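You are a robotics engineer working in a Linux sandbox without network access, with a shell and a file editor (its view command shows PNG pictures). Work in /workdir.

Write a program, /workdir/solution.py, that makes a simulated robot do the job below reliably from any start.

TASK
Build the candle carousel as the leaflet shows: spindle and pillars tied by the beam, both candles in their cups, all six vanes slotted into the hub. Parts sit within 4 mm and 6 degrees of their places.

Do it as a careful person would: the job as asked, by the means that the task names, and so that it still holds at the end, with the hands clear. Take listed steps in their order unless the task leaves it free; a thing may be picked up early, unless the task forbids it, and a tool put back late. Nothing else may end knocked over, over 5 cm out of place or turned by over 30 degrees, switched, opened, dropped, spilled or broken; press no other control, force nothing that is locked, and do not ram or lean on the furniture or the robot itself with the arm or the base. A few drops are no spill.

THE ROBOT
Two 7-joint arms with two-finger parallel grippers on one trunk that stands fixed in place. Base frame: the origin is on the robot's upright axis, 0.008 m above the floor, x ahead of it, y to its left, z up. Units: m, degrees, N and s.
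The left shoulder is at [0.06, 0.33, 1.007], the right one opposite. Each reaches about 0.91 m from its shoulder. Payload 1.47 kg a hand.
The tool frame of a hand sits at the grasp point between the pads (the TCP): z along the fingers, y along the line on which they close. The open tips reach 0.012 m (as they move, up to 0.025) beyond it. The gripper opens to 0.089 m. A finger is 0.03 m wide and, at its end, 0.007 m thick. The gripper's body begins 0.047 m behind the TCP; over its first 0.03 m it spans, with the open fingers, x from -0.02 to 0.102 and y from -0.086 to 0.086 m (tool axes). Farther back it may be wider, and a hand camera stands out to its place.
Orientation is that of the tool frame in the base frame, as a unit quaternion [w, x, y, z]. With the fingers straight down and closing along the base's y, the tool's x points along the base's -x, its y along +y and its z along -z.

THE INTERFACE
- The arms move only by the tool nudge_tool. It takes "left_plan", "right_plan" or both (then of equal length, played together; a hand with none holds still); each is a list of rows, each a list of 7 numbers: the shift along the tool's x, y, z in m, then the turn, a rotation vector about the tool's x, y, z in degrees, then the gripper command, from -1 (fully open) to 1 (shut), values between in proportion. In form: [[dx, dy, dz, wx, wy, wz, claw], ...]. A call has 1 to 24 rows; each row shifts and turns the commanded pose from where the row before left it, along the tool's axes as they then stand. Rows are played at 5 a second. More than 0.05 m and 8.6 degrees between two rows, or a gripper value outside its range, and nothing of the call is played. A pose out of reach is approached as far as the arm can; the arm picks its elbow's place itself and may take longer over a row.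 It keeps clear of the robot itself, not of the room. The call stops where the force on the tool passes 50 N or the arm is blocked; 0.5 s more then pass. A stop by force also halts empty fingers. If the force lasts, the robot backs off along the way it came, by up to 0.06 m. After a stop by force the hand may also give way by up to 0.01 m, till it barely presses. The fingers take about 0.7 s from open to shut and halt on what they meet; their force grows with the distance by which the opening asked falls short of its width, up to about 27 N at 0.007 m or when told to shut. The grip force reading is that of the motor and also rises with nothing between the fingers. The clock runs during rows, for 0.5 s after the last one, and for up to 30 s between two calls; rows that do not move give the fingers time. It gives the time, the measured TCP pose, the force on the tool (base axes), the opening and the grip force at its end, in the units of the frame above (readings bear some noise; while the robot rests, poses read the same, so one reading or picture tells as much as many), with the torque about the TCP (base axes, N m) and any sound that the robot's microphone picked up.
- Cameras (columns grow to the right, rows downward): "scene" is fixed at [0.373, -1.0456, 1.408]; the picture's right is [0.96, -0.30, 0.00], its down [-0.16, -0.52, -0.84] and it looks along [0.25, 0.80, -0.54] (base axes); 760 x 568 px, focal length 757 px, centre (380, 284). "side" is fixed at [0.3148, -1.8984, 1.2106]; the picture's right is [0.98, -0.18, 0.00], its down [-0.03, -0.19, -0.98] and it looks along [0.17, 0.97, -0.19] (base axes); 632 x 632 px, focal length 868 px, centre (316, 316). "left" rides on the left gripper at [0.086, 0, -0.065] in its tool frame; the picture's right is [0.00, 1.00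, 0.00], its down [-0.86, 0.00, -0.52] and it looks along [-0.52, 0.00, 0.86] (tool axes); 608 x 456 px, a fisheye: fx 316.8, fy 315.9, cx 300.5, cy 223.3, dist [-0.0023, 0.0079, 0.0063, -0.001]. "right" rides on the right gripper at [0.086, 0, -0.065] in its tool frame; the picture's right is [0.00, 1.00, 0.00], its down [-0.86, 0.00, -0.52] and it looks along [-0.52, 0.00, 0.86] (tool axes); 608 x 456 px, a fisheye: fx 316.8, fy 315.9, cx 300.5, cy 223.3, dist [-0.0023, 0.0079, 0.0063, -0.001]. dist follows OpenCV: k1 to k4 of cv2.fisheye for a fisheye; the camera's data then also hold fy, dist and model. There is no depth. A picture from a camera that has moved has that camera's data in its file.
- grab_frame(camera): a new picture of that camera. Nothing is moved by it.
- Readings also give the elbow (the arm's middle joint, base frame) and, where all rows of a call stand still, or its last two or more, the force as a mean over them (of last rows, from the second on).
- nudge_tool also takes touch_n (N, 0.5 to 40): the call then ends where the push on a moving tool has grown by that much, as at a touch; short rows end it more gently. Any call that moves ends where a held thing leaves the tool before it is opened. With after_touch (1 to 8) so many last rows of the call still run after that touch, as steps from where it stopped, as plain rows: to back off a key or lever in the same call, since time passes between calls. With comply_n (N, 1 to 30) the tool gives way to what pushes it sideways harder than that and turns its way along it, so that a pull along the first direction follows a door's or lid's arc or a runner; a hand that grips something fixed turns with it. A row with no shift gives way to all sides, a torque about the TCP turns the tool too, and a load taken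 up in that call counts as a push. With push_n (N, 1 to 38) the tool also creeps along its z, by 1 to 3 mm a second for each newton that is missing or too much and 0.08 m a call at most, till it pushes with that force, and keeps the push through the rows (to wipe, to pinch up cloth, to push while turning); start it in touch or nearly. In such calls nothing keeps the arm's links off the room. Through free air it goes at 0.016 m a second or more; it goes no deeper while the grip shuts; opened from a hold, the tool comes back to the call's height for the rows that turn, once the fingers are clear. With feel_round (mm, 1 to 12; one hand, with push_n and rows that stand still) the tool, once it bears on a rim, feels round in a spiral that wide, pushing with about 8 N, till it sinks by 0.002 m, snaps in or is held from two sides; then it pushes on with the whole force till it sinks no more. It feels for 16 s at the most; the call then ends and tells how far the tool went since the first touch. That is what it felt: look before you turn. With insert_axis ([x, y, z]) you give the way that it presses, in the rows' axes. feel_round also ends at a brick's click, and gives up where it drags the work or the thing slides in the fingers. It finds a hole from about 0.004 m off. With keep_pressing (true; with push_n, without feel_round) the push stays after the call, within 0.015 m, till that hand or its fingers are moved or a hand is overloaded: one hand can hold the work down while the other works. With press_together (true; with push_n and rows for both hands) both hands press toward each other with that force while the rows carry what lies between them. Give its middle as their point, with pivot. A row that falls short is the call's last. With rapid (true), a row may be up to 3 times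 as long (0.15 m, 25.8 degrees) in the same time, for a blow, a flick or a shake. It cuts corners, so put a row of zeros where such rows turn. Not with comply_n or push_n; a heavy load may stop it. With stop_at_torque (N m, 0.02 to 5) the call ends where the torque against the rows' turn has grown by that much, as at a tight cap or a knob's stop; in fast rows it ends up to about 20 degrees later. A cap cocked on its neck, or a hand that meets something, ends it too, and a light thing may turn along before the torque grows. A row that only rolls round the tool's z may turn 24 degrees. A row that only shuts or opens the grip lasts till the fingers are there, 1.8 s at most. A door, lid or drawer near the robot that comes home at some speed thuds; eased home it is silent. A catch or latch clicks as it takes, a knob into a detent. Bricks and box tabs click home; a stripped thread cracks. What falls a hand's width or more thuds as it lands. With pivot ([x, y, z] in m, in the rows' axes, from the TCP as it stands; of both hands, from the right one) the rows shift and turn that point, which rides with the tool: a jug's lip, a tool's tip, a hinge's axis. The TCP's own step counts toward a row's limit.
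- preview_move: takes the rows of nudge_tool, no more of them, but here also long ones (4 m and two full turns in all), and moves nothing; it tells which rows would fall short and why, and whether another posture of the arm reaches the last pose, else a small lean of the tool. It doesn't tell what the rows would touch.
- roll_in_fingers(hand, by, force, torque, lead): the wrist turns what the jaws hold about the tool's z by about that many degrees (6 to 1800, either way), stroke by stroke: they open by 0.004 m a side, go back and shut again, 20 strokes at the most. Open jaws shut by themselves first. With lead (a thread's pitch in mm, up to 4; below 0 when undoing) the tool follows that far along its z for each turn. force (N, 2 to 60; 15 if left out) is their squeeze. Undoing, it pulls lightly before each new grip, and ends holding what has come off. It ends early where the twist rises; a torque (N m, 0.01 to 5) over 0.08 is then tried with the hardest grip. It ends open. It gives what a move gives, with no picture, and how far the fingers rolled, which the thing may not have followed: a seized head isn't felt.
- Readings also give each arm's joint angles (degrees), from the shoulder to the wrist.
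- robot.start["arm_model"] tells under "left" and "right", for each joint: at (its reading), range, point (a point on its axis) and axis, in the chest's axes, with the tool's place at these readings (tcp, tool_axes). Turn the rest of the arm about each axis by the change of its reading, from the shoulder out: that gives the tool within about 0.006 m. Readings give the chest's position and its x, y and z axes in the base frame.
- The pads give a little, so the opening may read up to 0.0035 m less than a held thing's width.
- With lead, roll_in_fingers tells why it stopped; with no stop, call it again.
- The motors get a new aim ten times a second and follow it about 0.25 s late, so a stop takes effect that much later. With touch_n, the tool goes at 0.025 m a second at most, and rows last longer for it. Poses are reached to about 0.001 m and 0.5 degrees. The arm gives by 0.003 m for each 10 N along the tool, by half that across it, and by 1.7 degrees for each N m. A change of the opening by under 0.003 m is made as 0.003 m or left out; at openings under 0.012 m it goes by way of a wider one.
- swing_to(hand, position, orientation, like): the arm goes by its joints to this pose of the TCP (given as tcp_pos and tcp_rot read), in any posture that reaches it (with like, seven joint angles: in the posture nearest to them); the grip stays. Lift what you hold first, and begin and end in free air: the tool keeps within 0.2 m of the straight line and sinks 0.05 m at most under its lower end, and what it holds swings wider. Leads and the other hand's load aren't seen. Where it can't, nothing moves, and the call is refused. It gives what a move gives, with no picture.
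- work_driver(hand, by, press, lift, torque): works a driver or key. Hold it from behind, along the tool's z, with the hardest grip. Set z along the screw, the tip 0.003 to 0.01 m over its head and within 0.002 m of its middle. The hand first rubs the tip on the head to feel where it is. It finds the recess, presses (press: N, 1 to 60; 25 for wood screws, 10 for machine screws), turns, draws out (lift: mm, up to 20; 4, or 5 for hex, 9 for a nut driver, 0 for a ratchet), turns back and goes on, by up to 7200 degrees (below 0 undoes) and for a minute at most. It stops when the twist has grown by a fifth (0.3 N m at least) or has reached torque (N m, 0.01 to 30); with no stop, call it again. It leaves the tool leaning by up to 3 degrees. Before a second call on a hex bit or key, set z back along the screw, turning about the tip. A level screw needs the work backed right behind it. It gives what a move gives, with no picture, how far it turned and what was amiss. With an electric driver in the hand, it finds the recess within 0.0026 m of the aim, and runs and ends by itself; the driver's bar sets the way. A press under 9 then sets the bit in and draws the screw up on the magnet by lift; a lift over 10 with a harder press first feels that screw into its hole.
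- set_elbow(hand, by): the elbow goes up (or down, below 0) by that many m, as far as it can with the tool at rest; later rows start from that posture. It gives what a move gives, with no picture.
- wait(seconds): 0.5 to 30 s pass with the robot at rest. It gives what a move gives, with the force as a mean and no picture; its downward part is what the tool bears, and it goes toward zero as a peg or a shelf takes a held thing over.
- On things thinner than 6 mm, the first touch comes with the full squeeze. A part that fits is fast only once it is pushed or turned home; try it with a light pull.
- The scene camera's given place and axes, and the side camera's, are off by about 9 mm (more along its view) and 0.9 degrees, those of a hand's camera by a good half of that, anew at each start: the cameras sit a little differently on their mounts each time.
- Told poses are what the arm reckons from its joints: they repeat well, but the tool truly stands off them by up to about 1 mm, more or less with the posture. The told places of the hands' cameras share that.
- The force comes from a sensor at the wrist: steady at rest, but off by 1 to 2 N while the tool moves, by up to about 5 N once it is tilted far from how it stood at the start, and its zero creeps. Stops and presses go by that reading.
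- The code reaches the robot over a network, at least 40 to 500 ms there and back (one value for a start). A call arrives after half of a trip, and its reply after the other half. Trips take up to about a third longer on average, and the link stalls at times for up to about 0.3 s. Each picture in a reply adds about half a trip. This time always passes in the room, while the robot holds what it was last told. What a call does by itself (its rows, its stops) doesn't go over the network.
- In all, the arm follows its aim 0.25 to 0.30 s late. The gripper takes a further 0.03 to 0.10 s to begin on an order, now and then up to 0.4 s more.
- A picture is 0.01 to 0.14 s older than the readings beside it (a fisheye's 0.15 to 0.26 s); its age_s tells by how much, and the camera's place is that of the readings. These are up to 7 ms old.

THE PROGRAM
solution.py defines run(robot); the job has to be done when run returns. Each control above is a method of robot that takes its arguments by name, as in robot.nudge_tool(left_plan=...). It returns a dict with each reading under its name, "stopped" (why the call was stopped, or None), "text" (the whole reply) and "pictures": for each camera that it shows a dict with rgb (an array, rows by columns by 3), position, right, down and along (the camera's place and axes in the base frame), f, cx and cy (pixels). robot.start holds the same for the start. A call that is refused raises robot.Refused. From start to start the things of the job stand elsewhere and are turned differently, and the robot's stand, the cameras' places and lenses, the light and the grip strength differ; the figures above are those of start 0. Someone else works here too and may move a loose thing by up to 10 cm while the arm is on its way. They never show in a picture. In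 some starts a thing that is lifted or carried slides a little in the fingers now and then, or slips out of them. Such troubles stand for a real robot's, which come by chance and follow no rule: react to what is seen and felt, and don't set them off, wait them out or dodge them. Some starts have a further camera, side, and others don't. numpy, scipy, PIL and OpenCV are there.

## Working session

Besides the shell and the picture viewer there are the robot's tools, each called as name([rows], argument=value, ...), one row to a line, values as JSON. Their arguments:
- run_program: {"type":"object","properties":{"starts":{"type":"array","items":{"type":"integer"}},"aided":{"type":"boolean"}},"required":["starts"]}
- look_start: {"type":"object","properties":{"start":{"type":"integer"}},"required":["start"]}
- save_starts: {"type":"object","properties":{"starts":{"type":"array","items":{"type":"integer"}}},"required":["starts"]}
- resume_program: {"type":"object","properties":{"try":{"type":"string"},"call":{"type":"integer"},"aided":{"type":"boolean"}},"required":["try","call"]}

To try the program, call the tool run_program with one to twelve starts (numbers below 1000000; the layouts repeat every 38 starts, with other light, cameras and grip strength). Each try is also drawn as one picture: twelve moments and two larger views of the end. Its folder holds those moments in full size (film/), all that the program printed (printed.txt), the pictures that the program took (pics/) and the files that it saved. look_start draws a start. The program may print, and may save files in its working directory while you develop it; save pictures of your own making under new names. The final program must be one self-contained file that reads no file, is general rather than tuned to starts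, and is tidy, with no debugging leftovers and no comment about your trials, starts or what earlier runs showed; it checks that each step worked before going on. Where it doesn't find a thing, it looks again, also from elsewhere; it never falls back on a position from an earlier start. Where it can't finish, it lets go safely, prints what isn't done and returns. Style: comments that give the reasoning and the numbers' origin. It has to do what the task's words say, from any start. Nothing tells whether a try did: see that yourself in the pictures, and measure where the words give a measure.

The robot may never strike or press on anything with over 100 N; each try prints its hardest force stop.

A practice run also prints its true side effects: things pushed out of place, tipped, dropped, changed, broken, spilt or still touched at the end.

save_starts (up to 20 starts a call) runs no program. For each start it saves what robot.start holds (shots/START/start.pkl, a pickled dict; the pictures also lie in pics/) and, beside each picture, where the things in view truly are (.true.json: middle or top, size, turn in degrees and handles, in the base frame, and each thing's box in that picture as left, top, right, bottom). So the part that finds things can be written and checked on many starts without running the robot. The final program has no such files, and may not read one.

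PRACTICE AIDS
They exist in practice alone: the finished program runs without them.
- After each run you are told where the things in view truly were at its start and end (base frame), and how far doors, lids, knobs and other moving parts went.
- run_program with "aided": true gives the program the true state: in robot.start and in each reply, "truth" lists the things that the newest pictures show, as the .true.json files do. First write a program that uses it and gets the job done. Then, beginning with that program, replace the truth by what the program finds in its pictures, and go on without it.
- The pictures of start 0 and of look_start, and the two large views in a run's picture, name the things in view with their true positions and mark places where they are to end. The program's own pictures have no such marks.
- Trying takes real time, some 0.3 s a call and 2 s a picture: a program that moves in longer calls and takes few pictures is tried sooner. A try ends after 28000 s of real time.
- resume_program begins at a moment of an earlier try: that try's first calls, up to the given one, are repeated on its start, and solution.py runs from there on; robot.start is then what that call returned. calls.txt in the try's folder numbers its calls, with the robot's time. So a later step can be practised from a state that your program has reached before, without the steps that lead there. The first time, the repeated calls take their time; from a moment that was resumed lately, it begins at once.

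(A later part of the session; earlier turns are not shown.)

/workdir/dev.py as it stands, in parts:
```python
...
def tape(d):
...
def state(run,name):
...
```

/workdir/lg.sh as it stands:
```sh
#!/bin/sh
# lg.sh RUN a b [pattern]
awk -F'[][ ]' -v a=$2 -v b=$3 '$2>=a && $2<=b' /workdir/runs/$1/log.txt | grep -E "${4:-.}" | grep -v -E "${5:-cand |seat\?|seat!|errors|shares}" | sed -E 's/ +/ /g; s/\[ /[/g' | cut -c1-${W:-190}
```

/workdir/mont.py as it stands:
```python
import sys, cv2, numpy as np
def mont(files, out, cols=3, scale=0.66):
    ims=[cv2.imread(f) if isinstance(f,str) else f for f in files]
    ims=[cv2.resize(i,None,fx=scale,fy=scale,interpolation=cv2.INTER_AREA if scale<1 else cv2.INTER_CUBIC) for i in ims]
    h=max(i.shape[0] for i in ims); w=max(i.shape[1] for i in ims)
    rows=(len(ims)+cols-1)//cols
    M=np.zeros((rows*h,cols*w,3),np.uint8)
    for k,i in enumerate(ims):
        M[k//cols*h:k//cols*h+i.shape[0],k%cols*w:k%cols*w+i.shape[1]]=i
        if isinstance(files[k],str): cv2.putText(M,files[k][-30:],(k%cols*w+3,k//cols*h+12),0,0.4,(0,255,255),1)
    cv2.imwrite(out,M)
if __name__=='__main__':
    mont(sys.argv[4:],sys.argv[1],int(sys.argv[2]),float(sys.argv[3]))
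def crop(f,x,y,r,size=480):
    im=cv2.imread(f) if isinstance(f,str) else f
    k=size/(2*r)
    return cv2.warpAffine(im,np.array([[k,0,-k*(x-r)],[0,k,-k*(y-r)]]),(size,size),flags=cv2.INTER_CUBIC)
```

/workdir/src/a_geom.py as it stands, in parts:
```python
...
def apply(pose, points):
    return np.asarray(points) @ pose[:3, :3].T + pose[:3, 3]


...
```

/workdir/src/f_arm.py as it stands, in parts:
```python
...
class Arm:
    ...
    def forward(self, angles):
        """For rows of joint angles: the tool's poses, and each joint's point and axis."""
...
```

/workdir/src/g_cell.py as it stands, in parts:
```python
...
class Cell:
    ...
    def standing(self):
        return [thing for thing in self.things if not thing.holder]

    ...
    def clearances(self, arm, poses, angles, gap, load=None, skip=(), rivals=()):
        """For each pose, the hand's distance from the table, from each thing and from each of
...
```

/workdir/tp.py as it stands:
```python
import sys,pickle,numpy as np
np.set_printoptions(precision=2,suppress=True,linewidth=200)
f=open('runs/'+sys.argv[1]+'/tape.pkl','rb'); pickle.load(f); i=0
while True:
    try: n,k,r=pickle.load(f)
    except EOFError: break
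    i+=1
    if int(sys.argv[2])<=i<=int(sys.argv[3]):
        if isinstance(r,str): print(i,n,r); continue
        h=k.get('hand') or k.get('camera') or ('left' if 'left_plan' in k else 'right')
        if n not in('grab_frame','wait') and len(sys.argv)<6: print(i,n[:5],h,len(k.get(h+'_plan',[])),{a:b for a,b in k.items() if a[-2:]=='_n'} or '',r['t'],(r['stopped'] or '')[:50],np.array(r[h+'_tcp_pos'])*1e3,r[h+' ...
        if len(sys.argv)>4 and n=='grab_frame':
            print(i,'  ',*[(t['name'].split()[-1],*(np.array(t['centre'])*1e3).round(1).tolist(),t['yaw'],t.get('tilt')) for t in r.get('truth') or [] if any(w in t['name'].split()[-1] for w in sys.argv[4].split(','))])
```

```bash
cd /workdir && cat src/f_*.py src/g_*.py
```

```text
# ======================================================================================
# An arm: its joints, and the rows that move it
# ======================================================================================

class Mishap(Exception):
    """A step did not go as planned; the message says what was seen or felt."""


class Arm:
    OPEN = 88.9      # mm
    WRIST = 0.247    # m from the TCP back to the sixth joint

    def __init__(self, robot, name):
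        self.robot, self.name = robot, name
        start = robot.start
        model = start['arm_model'][name]
        chest = frame(start['chest position'], *np.array(start['chest axes'])[[2, 0]])
        self.model_angles, self.limits = np.array(model['at']), np.array(model['range'])
        self.points, self.axes = apply(chest, model['point']), unit(rotate(chest, model['axis']))
        self.model_tool = chest @ frame(model['tcp'], *np.array(model['tool_axes'])[[2, 0]])
        self.shoulder = self.points[0]
        self.side = np.sign(self.shoulder[1])
        self.gap, self.hand, self.load, self.grasp = np.inf, None, None, None
        self.astray = False    # whether the load hangs in the fingers in a way that isn't known
        self.read(start)
        self.aim, self.asked_gap = self.pose, self.OPEN
        self.told_mount = inverse(self.pose) @ told_camera(start['pictures'][name])
        self.mount, self.error = Placed(self.told_mount), Placed(np.eye(4))
        self.cast = None    # its camera's colour cast, once that has seen the table
        # The arm parks high on its own side, out of the other's way.
        self.perch = shift(*self.shoulder + [0.33, 0.06 * self.side, 0.14]) @ turn(Y, -20) @ DOWN
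        self.parked = self.postures(self.perch[None])[0][0]

    def read(self, reply):
        w, *xyz = reply[self.name + '_tcp_rot']
        self.pose = shift(*reply[self.name + '_tcp_pos'])
        self.pose[:3, :3] = Rotation.from_quat([*xyz, w]).as_matrix()
        self.angles = np.array(reply[self.name + '_joint angles'])
        self.force = np.array(reply[self.name + '_ft_force'])
        gap = reply[self.name + '_finger_gap'] / MM
        if abs(gap - self.gap) > 0.25:    # less is noise
            self.gap, self.hand = gap, Thing(hand_shape(round(gap, 1)), np.eye(4), self)

    def check_grip(self):
        """A part that slides may be caught again by a thinner piece: a needle, a peg or a blade."""
        part = self.load
        if part and self.gap < 1:
            self.load = None
            raise Mishap(f'the {part.shape.name} slipped out of the {self.name} hand')
        if part and self.gap < self.grasp.width - 4.5 and not self.astray:
            self.astray = True
            raise Mishap(f'the {part.shape.name} slid far in the {self.name} hand')

    # ---- joints ----

    def forward(self, angles):
        """For rows of joint angles: the tool's poses, and each joint's point and axis."""
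        poses = np.tile(np.eye(4), (len(angles), 1, 1))
        points, axes = np.empty((2, len(angles), 7, 3))
        turns = np.radians(angles - self.model_angles)[:, :, None, None]
        for j, (point, axis) in enumerate(zip(self.points, self.axes)):
            rotation = poses[:, :3, :3]
            points[:, j], axes[:, j] = rotation @ point + poses[:, :3, 3], rotation @ axis
            cross = np.array([[0, -axis[2], axis[1]], [axis[2], 0, -axis[0]], [-axis[1], axis[0], 0]])
            rotation = rotation @ (np.eye(3) + np.sin(turns[:, j]) * cross
                                   + (1 - np.cos(turns[:, j])) * (cross @ cross))
            poses[:, :3, :3], poses[:, :3, 3] = rotation, points[:, j] - rotation @ point
        return poses @ self.model_tool, points, axes

    def solve(self, poses, near, rounds=16):
        """Joint angles for poses by damped least squares, and by how much (m) each falls short."""
        angles = np.broadcast_to(near, (len(poses), 7))
        lever = 0.2    # m that a radian counts for
        for left in range(rounds, 0, -1):
            tools, points, axes = self.forward(angles)
            turned = Rotation.from_matrix(poses[:, :3, :3] @ tools[:, :3, :3].transpose(0, 2, 1))
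            miss = np.c_[poses[:, :3, 3] - tools[:, :3, 3], lever * turned.as_rotvec()]
            moves = np.concatenate([np.cross(axes, tools[:, None, :3, 3] - points), lever * axes], 2)
            # What freedom is left keeps the elbow up.
            ease = -np.radians(angles) * [0, 0, 0.2 * (left > 3), 0, 0, 0, 0]
            wanted = miss - np.einsum('nj,njk->nk', ease, moves)
            normal = moves.transpose(0, 2, 1) @ moves + 1e-4 * np.eye(6)
            step = np.degrees(ease + (moves @ np.linalg.solve(normal, wanted[..., None]))[..., 0])
            step /= np.maximum(np.abs(step).max(1, keepdims=True) / 25, 1)
            angles = np.clip(angles + step, self.limits[:, 0] + 4, self.limits[:, 1] - 4)
        return angles, length(miss)

    def first_guess(self, poses, bend):
        """Postures near poses, with the elbow up and the wrist bent one way (1) or the other (-1)."""
        angles = np.tile([0.0, 5, 0, 115, 0, 50 * bend, 0], (len(poses), 1))
        wrists = poses[:, :3, 3] - self.WRIST * poses[:, :3, 2]

        def swivel(joint, now, wanted):
            axis = axes[:, joint]
            now, wanted = np.cross(axis, now), np.cross(axis, wanted)
            sine, cosine = (np.cross(now, wanted) * axis).sum(1), (now * wanted).sum(1)
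            angles[:, joint] = wrap(angles[:, joint] + np.degrees(np.arctan2(sine, cosine)))

        _, points, axes = self.forward(angles)
        swivel(0, points[:, 4] - self.shoulder, wrists - self.shoulder)
        bends = np.linspace(178, 25, 20)
        spans = length(self.forward(np.outer(bends, np.eye(7)[3]))[1][:, 4] - self.shoulder)
        angles[:, 3] = np.interp(length(wrists - self.shoulder) - 0.04 * bend, spans, bends)
        _, points, axes = self.forward(angles)
        swivel(1, points[:, 4] - self.shoulder, wrists - self.shoulder)
        for joint, column in ((4, 2), (5, 2), (6, 0)):
            tools, _, axes = self.forward(angles)
            swivel(joint, tools[:, :3, column], poses[:, :3, column])
        return angles

    def postures(self, poses, near=None):
        """The easiest posture for each pose, or the one near that given; and its strain, which
        is infinite out of reach."""
        guesses = ([self.first_guess(poses, bend) for bend in (1, -1)] if near is None
                   else [np.tile(near, (len(poses), 1))])
        angles, short = self.solve(np.vstack([poses] * len(guesses)), np.vstack(guesses))
        strain = np.where(short < 0.5 * MM, self.strain(angles), np.inf)
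        best = strain.reshape(len(guesses), -1).argmin(0) * len(poses) + np.arange(len(poses))
        return angles[best], strain[best]

    def strain(self, angles):
        """How awkward postures are: near a joint's limit, stretched out, or with the wrist rolled."""
        room = np.minimum(angles - self.limits[:, 0], self.limits[:, 1] - angles)
        cramped = (ramp(room, np.array([40, 40, 40, 25, 50, 30, 50]), 0) ** 2).sum(1)
        return 3 * cramped + 3 * ramp(angles[:, 3], 60, 25) ** 2 + (angles[:, 4] / 160) ** 2 + (angles[:, 2] / 70) ** 2

    def contorted(self):
        """Rows that lead past a straight wrist make the elbow wander, or spin the wrist to its limit."""
        return abs(self.angles[2]) > 35 or abs(self.angles[4]) > 140 or abs(self.angles[6]) > 150

    def link_balls(self, angles):
        """Balls (x, y, z, radius) along the upper arm and the forearm, for rows of joint angles."""
        _, points, axes = self.forward(angles)
        wrist, elbow = points[:, 4], points[:, 3]
        # The forearm runs along the fifth joint's axis, which passes beside the elbow.
        crook = wrist + axes[:, 4] * ((elbow - wrist) * axes[:, 4]).sum(1, keepdims=True)
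        centres = np.concatenate([np.linspace(points[:, 0], elbow, 4, axis=1),
                                  np.linspace(crook, wrist, 7, axis=1)], 1)
        return np.concatenate([centres, np.full((*centres.shape[:2], 1), 0.075)], 2)

    # ---- moving ----

    def play(self, poses, gap=None, **options):
        """Lead the tool through poses, a row each. Returns why it stopped early, or None."""
        self.asked_gap = self.asked_gap if gap is None else min(gap, self.OPEN)
        claw = 1 - 2 * self.asked_gap / self.OPEN
        for first in range(0, len(poses), 24):
            rows, way = [], [self.aim]
            for pose in poses[first:first + 24]:
                # Rows are played to 0.1 mm; rounding them here keeps that from adding up.
                step = untwist(inverse(self.aim) @ pose)
                move, spin = step[:3].round(4), np.degrees(step[3:]).round(2)
                rows.append(np.r_[move, spin, claw].tolist())
                way += self.line(self.aim @ twist(np.r_[move, np.radians(spin)]), 0.5)
                self.aim = way[-1]
            reply = self.robot.nudge_tool(**{self.name + '_plan': rows}, **options)
            self.read(reply)
            if reply['stopped']:
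                # After a touch the rows go on from their own line, as far as the tool got.
                self.aim = min(way, key=lambda pose: length((pose - self.pose)[:3, 3]))
            distance, angle = apart(self.aim, self.pose)
            short = distance > 4 * MM or angle > 2
            if short:
                self.aim = self.pose
            self.check_grip()
            if reply['stopped'] or short:
                'as much as' in str(reply['stopped']) or log(self.name, 'STOP', reply['stopped'], round(distance * 1e3, 1), round(angle, 1))  # DEV
                return reply['stopped'] or 'the arm fell short'
        return None

    def line(self, goal, step, start=None):
        """Poses along the straight line to goal, at most step (mm, or degrees up to 8) apart."""
        start = self.aim if start is None else start
        whole = untwist(inverse(start) @ goal)
        steps = max(length(whole[:3]) / (step * MM), np.degrees(length(whole[3:])) / min(8, step))
        count = max(1, int(np.ceil(steps - 0.01)))
        return [start @ twist(whole * (i + 1) / count) for i in range(count)]

    def glide(self, goal, step=20, **options):
        return self.play(self.line(goal, step), **options)

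    def move(self, goal, step=20, **options):
        """A glide that nothing should stop."""
        stopped = self.glide(goal, step, **options)
        if stopped:
            raise Mishap(stopped)

    def set_gap(self, gap):
        if abs(gap - self.asked_gap) > 0.5:
            self.play([self.aim], gap)

    def swing(self, posture, pose=None, halvings=4):
        """Go by the joints to posture, which puts the tool at pose.

        Where the joints' straight way would take the tool far off its own straight line, the
        robot picks another way, blind to the room. So such a swing is made in halves, as is one
        that the robot refuses; a short one that it refuses goes by rows.
        """
        way = self.forward(np.linspace(self.angles, posture, 9))[0]
        pose = way[-1] if pose is None else pose
        bulges = length((way - np.linspace(way[0], way[-1], 9))[:, :3, 3]).max() > 40 * MM
        x, y, z, w = Rotation.from_matrix(pose[:3, :3]).as_quat().tolist()
        reply = None
        if not (bulges and halvings):
            with contextlib.suppress(self.robot.Refused):
                reply = self.robot.swing_to(hand=self.name, position=pose[:3, 3].tolist(),
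                                            orientation=[w, x, y, z], like=posture.tolist())
        if reply is None:
            long = max(np.divide(apart(pose, self.pose), (0.04, 10))) > 1
            if halvings and (bulges or (long and np.abs(posture - self.angles).max() > 20)):
                self.swing((self.angles + posture) / 2, None, halvings - 1)
                self.swing(posture, pose, halvings - 1)
            else:
                self.move(pose)
            return
        self.read(reply)
        self.aim = pose if apart(pose, self.pose)[0] < 3 * MM else self.pose
        self.check_grip()
        if reply['stopped']:
            raise Mishap(reply['stopped'])

    def follow(self, route, goal):
        self.error = Placed(np.eye(4))    # each posture has an error of its own
        for posture in route[1:-1]:
            self.swing(posture)
        self.swing(route[-1], goal)


# ======================================================================================
# The work cell: keeping clear of things, getting about, and choosing where to look from
# ======================================================================================

BERTH = 45 * MM    # what a swing keeps clear by where it can, since its path is known only roughly
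FAR = 70 * MM      # clearances beyond this are all alike
JOINT_SWEEP = np.array([10, 10, 8, 8, 4, 5, 2.5])    # mm that the hand sweeps for a degree of each joint
HALT = 200         # mm of sweep that take as long as a stop and a start


def carry(poses, points):
    """Points of the tool frame in the base frame, for each of the tool's poses."""
    return points @ poses[:, :3, :3].transpose(0, 2, 1) + poses[:, None, :3, 3]


def crowding(room, berth):
    """For rows of clearances, a cost for coming nearer than berth; infinite where one is a touch."""
    return np.where(room.min(1) < -1 * MM, np.inf, (ramp(room, berth, 0) ** 2).sum(1))


class Cell:
    def __init__(self, robot):
        self.robot = robot
        self.arms = [Arm(robot, 'left'), Arm(robot, 'right')]
        self.things = []
        self.table = None

    def other(self, arm):
        return self.arms[arm is self.arms[0]]

    def standing(self):
        return [thing for thing in self.things if not thing.holder]

    # ---- keeping clear ----

    def clearances(self, arm, poses, angles, gap, load=None, skip=(), rivals=()):
        """For each pose, the hand's distance from the table, from each thing and from each of
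        the other arm's postures in rivals. load is a thing with its pose in the tool frame."""
        balls = hand_shape(round(gap)).balls.copy()
        # The fingertips' shape is known best; what lies farther back gets a wider berth.
        balls[:, 3] += 5 * MM * ramp(balls[:, 2], -10 * MM, -70 * MM)
        if load:
            held = load.shape.balls
            balls = np.vstack([balls, np.c_[apply(load.pose, held[:, :3]), held[:, 3]]])
        links = arm.link_balls(angles)
        centres = np.concatenate([carry(poses, balls[:, :3]), links[:, 4:, :3]], 1)
        radii = np.r_[balls[:, 3], links[0, 4:, 3]]
        low, high = (centres - radii[:, None]).min(1), (centres + radii[:, None]).max(1)

        def from_shape(shape, pose):
            middle, reach = apply(pose, shape.middle), np.abs(pose[:3, :3]) @ shape.extent + FAR
            close = ((low < middle + reach) & (high > middle - reach)).all(1)
            local = apply(inverse(pose), centres[close].reshape(-1, 3))
            sizes = np.tile(radii, close.sum())
            room = length(np.maximum(np.abs(local - shape.middle) - shape.extent, 0)) - sizes
            near = room < FAR
            result = np.full(len(poses), FAR)
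            if near.any():
                room[near] = shape.distance(local[near]) - sizes[near]
                result[close] = room.reshape(-1, len(radii)).min(1)
            return result

        # The arms' own feet and their pedestal end 0.14 m ahead of the shoulders.
        result = [low[:, 2] - self.table.height,
                  (centres[..., 0] - radii)[:, :len(balls)].min(1) - arm.shoulder[0] - 0.08]
        result += [from_shape(thing.shape, thing.place) for thing in self.standing() if thing not in skip]
        other = self.other(arm)
        for posture in rivals:
            hand, tool = hand_shape(round(other.gap)), other.forward(posture[None])[0][0]
            big = np.vstack([other.link_balls(posture[None])[0],
                             np.c_[apply(tool, hand.balls[-3:, :3]), hand.balls[-3:, 3]]])
            room = (cdist(centres.reshape(-1, 3), big[:, :3]) - big[:, 3]).min(1)
            room = (room.reshape(centres.shape[:2]) - radii).min(1)
            if other.load:
                room = np.minimum(room, from_shape(other.load.shape, tool @ other.load.pose))
            result.append(np.minimum(room, from_shape(hand, tool)) - 25 * MM)
        return np.minimum(np.column_stack(result), FAR)

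    # ---- getting about ----

    def waypoints(self, arm, goal, angles, count=40):
        """Postures that may lie on a way to goal: drawn back and up from either end, and between."""
        random = np.random.default_rng(0)
        poses = np.repeat([arm.pose, goal], count, 0)
        steps = np.array([0.15, 0.25, 0.15]) * random.random((2 * count, 3)) * (random.random((2 * count, 3)) < 0.7)
        poses[:, :3, 3] += (-steps[:, :1] * poses[:, :3, 2] + steps[:, 1:2] * Z
                            + steps[:, 2:] * unit(arm.side * Y + random.normal(size=(2 * count, 3))))
        near = arm.solve(poses, np.repeat([arm.angles, angles], count, 0), 8)[0]
        corners = np.array([near[:count], near[count:], np.tile(arm.parked, (count, 1))])
        blends = np.einsum('nk,knj->nj', random.dirichlet([0.8, 0.8, 0.4], count), corners)
        return np.vstack([near, blends, corners[2, :1]])

    def route(self, arm, goal, angles, tries=400):
        """Postures from the arm's own to angles, on a way that is short and roomy; or None.

        The way over the waypoints that looks best is tried, which gives its legs their true
        costs, till no other way looks much better.
        """
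        def room(path):
            return self.clearances(arm, arm.forward(path)[0], path, arm.gap, arm.load,
                                   rivals=[self.other(arm).angles])

        def toll(rooms):
            return crowding(np.maximum(rooms, 0), BERTH)

        @functools.lru_cache(None)
        def leg_cost(i, j):
            along = room(np.linspace(nodes[i], nodes[j], 3 + int(sweeps[i, j] / 25)))
            return HALT + sweeps[i, j] * (1 + 20 * toll(along).mean()) if (along >= least).all() else np.inf

        nodes = np.vstack([arm.angles, angles, self.waypoints(arm, goal, angles)])
        sweeps = cdist(nodes * JOINT_SWEEP, nodes * JOINT_SWEEP, 'cityblock')
        rooms = room(nodes)
        # No way comes nearer to a thing than 8 mm, unless one of its ends does.
        least = np.minimum(np.minimum(rooms[0], np.maximum(rooms[1], 2 * MM)) - 2 * MM, 8 * MM)
        stays = np.where((rooms >= least).all(1), 500 * toll(rooms), np.inf)
        legs = HALT + sweeps + np.add.outer(stays, stays)
        best, cheapest = None, np.inf
        for tried in range(tries):
            costs, following = dijkstra(legs, indices=1, return_predecessors=True)
            if costs[0] >= 0.8 * cheapest or (best and tried > 80):
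                break
            way = [0]
            while way[-1] != 1:
                way.append(following[way[-1]])
            for i, j in zip(way, way[1:]):
                # Where a leg proves poor, others from its waypoints are likely to be so too.
                if leg_cost(i, j) > 2 * legs[i, j]:
                    legs[list({i, j} - {0, 1})] *= 1.3
                legs[i, j] = legs[j, i] = leg_cost(i, j)
            cost = sum(map(leg_cost, way, way[1:]))
            if cost < cheapest:
                best, cheapest = list(nodes[way]), cost
        return best

    def travel(self, arm, goal, near=None):
        """Take the tool to goal through free air, in a posture near the given one."""
        route = self.route(arm, goal, arm.postures(goal[None], near)[0][0])
        if route is None:
            raise Mishap(f'the {arm.name} hand found no free way')
        arm.follow(route, goal)

    def park(self, arm):
        if apart(arm.pose, arm.perch)[0] > 5 * MM:
            self.travel(arm, arm.perch, arm.parked)

    # ---- looking ----

    def look(self, *arms):
        """A view from each of arms. Pictures are a little old, so the arms come to rest first."""
        reply = self.robot.wait(seconds=0.5)
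        for arm in self.arms:
            arm.read(reply)
            arm.check_grip()
        pictures = {arm: self.robot.grab_frame(camera=arm.name)['pictures'][arm.name] for arm in arms}
        for arm, picture in pictures.items():
            # A picture's data tell the hand's turn to one more decimal than the readings.
            arm.pose = told_camera(picture) @ inverse(arm.told_mount)
            if arm.cast is None:
                arm.cast = colour_cast(picture['rgb'])
        return [View(picture, arm, self.arms) for arm, picture in pictures.items()]

    def vantage(self, arm, points, dislike, covers=(), rivals=(), distances=(0.16, 0.2, 0.25, 0.32)):
        """The best pose to see points from and its posture, or two Nones. dislike rates the
        directions from the points to the camera; covers are (shape, pose) that may hide them."""
        middle = points.mean(0)
        directions = np.array([np.cos(rise) * heading(azimuth) + np.sin(rise) * Z
                               for rise in np.radians([5, 17, 30, 45, 60, 75])
                               for azimuth in range(0, 360, 15 if rise < 1 else 30)])
        eyes = np.vstack([middle + distance * directions for distance in distances]
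                         + [(arm.pose @ arm.mount.pose)[:3, 3]])
        costs = dislike(unit(eyes - middle)) + 10 * length(eyes - middle)
        costs[length(eyes - arm.shoulder) > 0.85] = np.inf
        for i in np.flatnonzero(np.isfinite(costs)):
            costs[i] += 8 * hidden(eyes[i], points, covers, 2 * MM).mean()
        holds = np.array([turn(Z, roll) @ turn(X, -tilt) @ inverse(arm.mount.pose)
                          for roll in range(0, 360, 45) for tilt in (0, 18)])
        poses = np.vstack([frame(eye, middle - eye, np.cross(middle - eye, Z)) @ holds
                           for eye in eyes[:-1]] + [arm.pose[None]])
        # Staying put saves a move, which is worth a slightly poorer view.
        costs = np.r_[np.repeat(costs[:-1], len(holds)), costs[-1] - 0.7]
        local = carry(np.linalg.inv(poses), points).reshape(-1, 3)
        lens = self.robot.start['pictures'][arm.name]
        lost = ~in_picture(lens, project(lens, apply(inverse(arm.mount.pose), local)), 20)
        lost |= hand_shape(round(arm.gap)).hides(arm.mount.pose[:3, 3], local, 2 * MM)
        costs += 8 * lost.reshape(len(poses), -1).mean(1)
        best = None, None, np.inf
        order = np.argsort(costs)
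        for batch in np.array_split(order, len(order) // 250):
            if costs[batch[0]] + 0.3 >= best[2]:
                break
            angles, strain = arm.postures(poses[batch])
            total = costs[batch] + strain + np.abs(angles - arm.angles).max(1) / 300
            hopeful = total < best[2]
            if hopeful.any():
                room = self.clearances(arm, poses[batch][hopeful], angles[hopeful], arm.gap, rivals=rivals)
                total[hopeful] += 5 * crowding(room, BERTH)
                for i in np.argsort(total)[:4]:
                    if total[i] < best[2] and self.route(arm, poses[batch][i], angles[i], 20):
                        best = poses[batch][i], angles[i], total[i]
        log('vantage', round(best[2], 2))  # DEV
        return best[:2]
```

```bash
cd /workdir && python tp.py 032_start109 200 210 && ./lg.sh 032_start109 195 212
```

```text
201 nudge right 1  403.4  [754.9 -84.  824.3] [-0.1, 0.8, 0.1] 29.6 [11, 59, 1, 57, 33, 59, -88] 
202 nudge right 6  405.3  [ 751.5 -111.3  871.9] [0.0, 1.5, 0.1] 29.6 [9, 53, 1, 59, 32, 63, -88] 
206 swing right 0  410.8  [ 751.5 -224.9  902.1] [0.3, 0.8, -0.1] 29.6 [2, 46, -2, 65, 31, 66, -88] 
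207 swing right 0  412.7  [ 600.3 -329.6 1102.2] [0.1, 1.1, 0.5] 29.6 [-4, 2, -3, 97, 18, 70, -51] 
208 swing right 0  414.6  [ 389.6 -390.1 1146.4] [0.1, 0.5, -0.2] 29.6 [-13, -42, 0, 129, 4, 73, -14] 
209 swing left 0  416.6  [644.9 142.5 837.6] [0.0, -0.7, 0.3] 29.6 [21, 36, -1, 132, 5, -48, 0] 
210 swing left 0  417.6  [656.5 139.7 831.9] [-0.7, -0.6, 0.4] 29.6 [21, 38, -1, 129, 5, -47, 0] 
[200 401s] measured spindle ['0.71 35', '0.94 61', '0.89 43'] [0.09 0.21 0.65 2.29 0.65 0. ] 
[200 401s] measured candle ['0.75 21', '0.79 11', '0.50 7'] [0.65 0.17 2.27 0.03 0. 0. ] 
[200 401s] made? [0.52 -0.04 1.66 0.41 -0.05 -0.06]
[205 406s] measured spindle ['0.94 61', '0.95 83'] [0.07 0.16 0.37 1.96 0.5 -0. ] 
[205 406s] measured candle ['0.89 35', '0.79 16'] [0.19 -0.06 0.18 0.35 -0.17 -0. ] 
[205 406s] PLACED candle [0.19 -71.06 20.48] [0.19 -0.06 0.18 0.35 -0.17 0. ]
[205 406s] PLAN candle left 0.04 60 [19. 47. 1. 116. 6. -43. -3.] True [35. 44. -0. 118. -1. -42. 1.]
[212 419s] pre-grasp candle 0.9 [-1.02 -1.43 -0. -0. -0. -0. ]
```

```bash
cd /workdir && ls runs/032_start109/state* | head -40 && cat > t47.py <<'E'
from dev import *
J=state('032_start109','205P')
for t in J.things: print(t.shape.name,bool(t.bearer),(apply(t.place,t.shape.middle)*1e3).round(1))
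print(J.table.height)
st,calls=tape('runs/032_start109')
for i in range(199,209):
    n,k,r=calls[i]; print(i+1,n,{a:(np.round(b,3) if a!='hand' and a!='camera' else b) for a,b in k.items()}, r.get('right_joint angles'), r.get('right_tcp_pos'),r.get('right_tcp_rot'))
    if n=='swing_to': print(r['text'][:600])
arm=J.arms[1]
A=[np.array(calls[i][2]['right_joint angles']) for i in (201,205,206,207)]
names=['table','ped']+[t.shape.name for t in J.standing()]
for a,b in zip(A,A[1:]):
    path=np.linspace(a,b,12)
    room=J.clearances(arm,arm.forward(path)[0],path,arm.gap)
    for p,r in zip(arm.forward(path)[0],room):
        print((p[:3,3]*1e3).round(),names[r.argmin()],(r.min()*1e3).round(1))
    print()
E
python t47.py
```

```text
runs/032_start109/state1141M.pkl
runs/032_start109/state1166P.pkl
runs/032_start109/state1166S.pkl
runs/032_start109/state117P.pkl
runs/032_start109/state1477M.pkl
runs/032_start109/state1505S.pkl
runs/032_start109/state155P.pkl
runs/032_start109/state205P.pkl
runs/032_start109/state231M.pkl
runs/032_start109/state266S.pkl
runs/032_start109/state26P.pkl
runs/032_start109/state26S.pkl
runs/032_start109/state272P.pkl
runs/032_start109/state313P.pkl
runs/032_start109/state353P.pkl
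runs/032_start109/state434M.pkl
runs/032_start109/state458P.pkl
runs/032_start109/state458S.pkl
runs/032_start109/state532M.pkl
runs/032_start109/state559P.pkl
runs/032_start109/state559S.pkl
runs/032_start109/state60P.pkl
runs/032_start109/state628M.pkl
runs/032_start109/state671P.pkl
runs/032_start109/state671S.pkl
runs/032_start109/state739M.pkl
runs/032_start109/state763P.pkl
runs/032_start109/state763S.pkl
runs/032_start109/state821M.pkl
runs/032_start109/state849P.pkl
runs/032_start109/state849S.pkl
runs/032_start109/state882M.pkl
runs/032_start109/state925P.pkl
runs/032_start109/state925S.pkl
base False [684.5 -72.1 762. ]
leaflet False [ 971.5 -223.3  875. ]
block False [720.  198.7 752.9]
rail False [ 757.7 -372.5  754.7]
spindle True [683.3 -75.3 861.8]
pillar True [ 677.5 -139.9  845.5]
pillar True [691.5  -4.5 845. ]
beam False [494.3 276.3 748.4]
hub False [ 513.3 -191.3  752.7]
candle True [755.4 -79.5 797.9]
candle False [712.2 124.5 782.4]
vane False [ 544.8 -378.4  748.8]
vane False [ 599.1 -493.1  748.7]
vane False [ 689.3 -264.6  760.2]
vane False [ 699.7 -355.9  760.2]
vane False [ 705.  -401.6  760.1]
vane False [ 694.5 -310.2  760.1]
0.7415024326924459
200 grab_frame {'camera': 'right'} None None None
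201 nudge_tool {'right_plan': array([[0.  , 0.  , 0.  , 0.  , 0.  , 0.  , 0.33]])} [11.4, 58.7, 1.1, 56.8, 32.7, 59.1, -87.9] [0.7549, -0.084, 0.8243] [-0.175, 0.718, 0.646, 0.192]
202 nudge_tool {'right_plan': array([[-0.  ,  0.  , -0.  ,  0.  ,  0.  ,  0.  ,  0.33],
       [ 0.  , -0.  , -0.  ,  0.  ,  0.  ,  0.  ,  0.33],
       [ 0.  ,  0.  , -0.01,  0.  ,  0.  ,  0.  ,  0.33],
       [ 0.  ,  0.  , -0.01,  0.  ,  0.  ,  0.  ,  0.33],
       [ 0.  , -0.  , -0.01,  0.  ,  0.  ,  0.  ,  0.33],
       [ 0.  ,  0.  , -0.02,  0.  ,  0.  ,  0.  ,  0.33]])} [9.0, 52.9, 0.9, 59.3, 32.0, 63.1, -88.0] [0.7515, -0.1113, 0.8719] [-0.175, 0.718, 0.646, 0.192]
203 wait {'seconds': np.float64(0.5)} [9.0, 53.0, 1.0, 59.2, 32.0, 63.2, -88.0] [0.7518, -0.1112, 0.872] [-0.175, 0.718, 0.646, 0.192]
204 grab_frame {'camera': 'left'} None None None
205 grab_frame {'camera': 'right'} None None None
206 swing_to {'hand': 'right', 'position': array([ 0.75, -0.23,  0.9 ]), 'orientation': array([-0.16,  0.76,  0.6 ,  0.18]), 'like': array([  0.44,  46.46,   0.15,  64.44,  29.85,  66.37, -87.2 ])} [1.5, 46.3, -1.5, 64.7, 31.1, 66.5, -87.9] [0.7515, -0.2249, 0.9021] [-0.158, 0.763, 0.6, 0.182]
t: 410.8
left_tcp_pos: [0.6489, 0.0467, 0.864]
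left_tcp_rot: [0.015, 0.685, -0.565, 0.459]
left_ft_force: [-0.6, -0.8, 0.4]
left_torque: [0.11, -0.02, 0.12]
left_finger_gap: 0.0296
left_grasp_force: 0.0
left_joint angles: [15.2, 35.2, -2.6, 116.5, -47.9, -32.8, -10.9]
left_elbow: [0.2649, 0.277, 1.2159]
right_tcp_pos: [0.7515, -0.2249, 0.9021]
right_tcp_rot: [-0.158, 0.763, 0.6, 0.182]
right_ft_force: [0.3, 0.8, -0.1]
right_torque: [-0.14, 0.04, 0.0]
right_finger_gap: 0.0296
right_grasp_force: 0.0
right_joint angles: [1.5, 46.3, -1.5, 64.7, 31.1, 66.5, -87.9]
right_elbow: [0.308, -0.3252, 1.17
207 swing_to {'hand': 'right', 'position': array([ 0.6 , -0.33,  1.1 ]), 'orientation': array([-0.09,  0.93,  0.33,  0.15]), 'like': array([ -5.99,   2.13,  -0.7 ,  96.99,  17.95,  69.91, -50.94])} [-4.0, 1.9, -2.7, 97.3, 18.0, 69.7, -50.8] [0.6003, -0.3296, 1.1022] [-0.086, 0.926, 0.333, 0.156]
t: 412.7
left_tcp_pos: [0.6488, 0.0469, 0.8638]
left_tcp_rot: [0.015, 0.684, -0.566, 0.459]
left_ft_force: [-0.3, -0.6, 0.4]
left_torque: [0.1, 0.0, 0.08]
left_finger_gap: 0.0296
left_grasp_force: 0.1
left_joint angles: [15.1, 35.2, -2.6, 116.5, -47.9, -32.8, -10.9]
left_elbow: [0.2649, 0.277, 1.2159]
right_tcp_pos: [0.6003, -0.3296, 1.1022]
right_tcp_rot: [-0.086, 0.926, 0.333, 0.156]
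right_ft_force: [0.1, 1.1, 0.5]
right_torque: [-0.2, 0.05, -0.04]
right_finger_gap: 0.0296
right_grasp_force: 0.1
right_joint angles: [-4.0, 1.9, -2.7, 97.3, 18.0, 69.7, -50.8]
right_elbow: [0.122, -0.3371, 1.29
208 swing_to {'hand': 'right', 'position': array([ 0.39, -0.39,  1.15]), 'orientation': array([ 0.  ,  0.98, -0.  ,  0.17]), 'like': array([-13.48, -42.04,   0.1 , 129.28,   4.81,  73.32, -13.98])} [-12.8, -42.1, -0.4, 129.4, 4.5, 73.2, -13.5] [0.3896, -0.3901, 1.1464] [-0.001, 0.985, -0.001, 0.174]
t: 414.6
left_tcp_pos: [0.649, 0.047, 0.8637]
left_tcp_rot: [0.015, 0.685, -0.566, 0.459]
left_ft_force: [-0.1, -0.6, 0.4]
left_torque: [0.11, 0.01, 0.07]
left_finger_gap: 0.0296
left_grasp_force: 0.1
left_joint angles: [15.1, 35.2, -2.6, 116.5, -47.9, -32.8, -10.9]
left_elbow: [0.2649, 0.277, 1.2159]
right_tcp_pos: [0.3896, -0.3901, 1.1464]
right_tcp_rot: [-0.001, 0.985, -0.001, 0.174]
right_ft_force: [0.1, 0.5, -0.2]
right_torque: [-0.07, 0.02, -0.03]
right_finger_gap: 0.0296
right_grasp_force: 0.0
right_joint angles: [-12.8, -42.1, -0.4, 129.4, 4.5, 73.2, -13.5]
right_elbow: [-0.0939, -0.29
209 swing_to {'hand': 'left', 'position': array([0.65, 0.14, 0.84]), 'orientation': array([ 0.07,  0.86, -0.11,  0.5 ]), 'like': array([ 19.79,  35.7 ,   0.29, 131.82,   6.02, -47.58,  -1.7 ])} [-12.8, -42.0, -0.3, 129.3, 4.5, 73.3, -13.6] [0.3897, -0.3898, 1.1469] [-0.001, 0.985, -0.001, 0.174]
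t: 416.6
left_tcp_pos: [0.6449, 0.1425, 0.8376]
left_tcp_rot: [0.068, 0.859, -0.113, 0.495]
left_ft_force: [0.0, -0.7, 0.3]
left_torque: [0.08, 0.01, 0.09]
left_finger_gap: 0.0296
left_grasp_force: 0.1
left_joint angles: [20.7, 35.9, -1.2, 131.8, 4.8, -47.7, -0.1]
left_elbow: [0.2611, 0.255, 1.2131]
right_tcp_pos: [0.3897, -0.3898, 1.1469]
right_tcp_rot: [-0.001, 0.985, -0.001, 0.174]
right_ft_force: [0.5, 0.5, -0.1]
right_torque: [-0.08, 0.08, -0.01]
right_finger_gap: 0.0296
right_grasp_force: 0.1
right_joint angles: [-12.8, -42.0, -0.3, 129.3, 4.5, 73.3, -13.6]
right_elbow: [-0.0931, -0.295,
[ 752. -112.  872.] pillar 4.6
[ 753. -122.  874.] pillar 8.0
[ 753. -133.  877.] pillar 11.5
[ 754. -143.  880.] pillar 13.9
[ 754. -153.  883.] pillar 18.4
[ 754. -163.  886.] pillar 24.3
[ 754. -174.  888.] pillar 31.4
[ 754. -184.  891.] pillar 39.2
[ 754. -194.  894.] pillar 47.5
[ 753. -204.  897.] pillar 56.1
[ 752. -215.  899.] pillar 65.0
[ 751. -225.  902.] table 70.0

[ 751. -225.  902.] table 70.0
[ 743. -235.  925.] table 70.0
[ 734. -246.  948.] table 70.0
[ 723. -256.  969.] table 70.0
[ 711. -266.  990.] table 70.0
[ 698. -276. 1009.] table 70.0
[ 684. -286. 1028.] table 70.0
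[ 669. -295. 1045.] table 70.0
[ 653. -304. 1061.] table 70.0
[ 636. -313. 1076.] table 70.0
[ 618. -321. 1090.] table 70.0
[ 600. -329. 1102.] table 70.0

[ 600. -329. 1102.] table 70.0
[ 581. -337. 1113.] table 70.0
[ 562. -344. 1122.] table 70.0
[ 543. -350. 1130.] table 70.0
[ 523. -356. 1137.] table 70.0
[ 504. -362. 1142.] table 70.0
[ 484. -368. 1146.] table 70.0
[ 465. -373. 1149.] table 70.0
[ 445. -377. 1150.] table 70.0
[ 426. -382. 1150.] table 70.0
[ 408. -386. 1149.] table 70.0
[ 390. -390. 1146.] table 70.0
```

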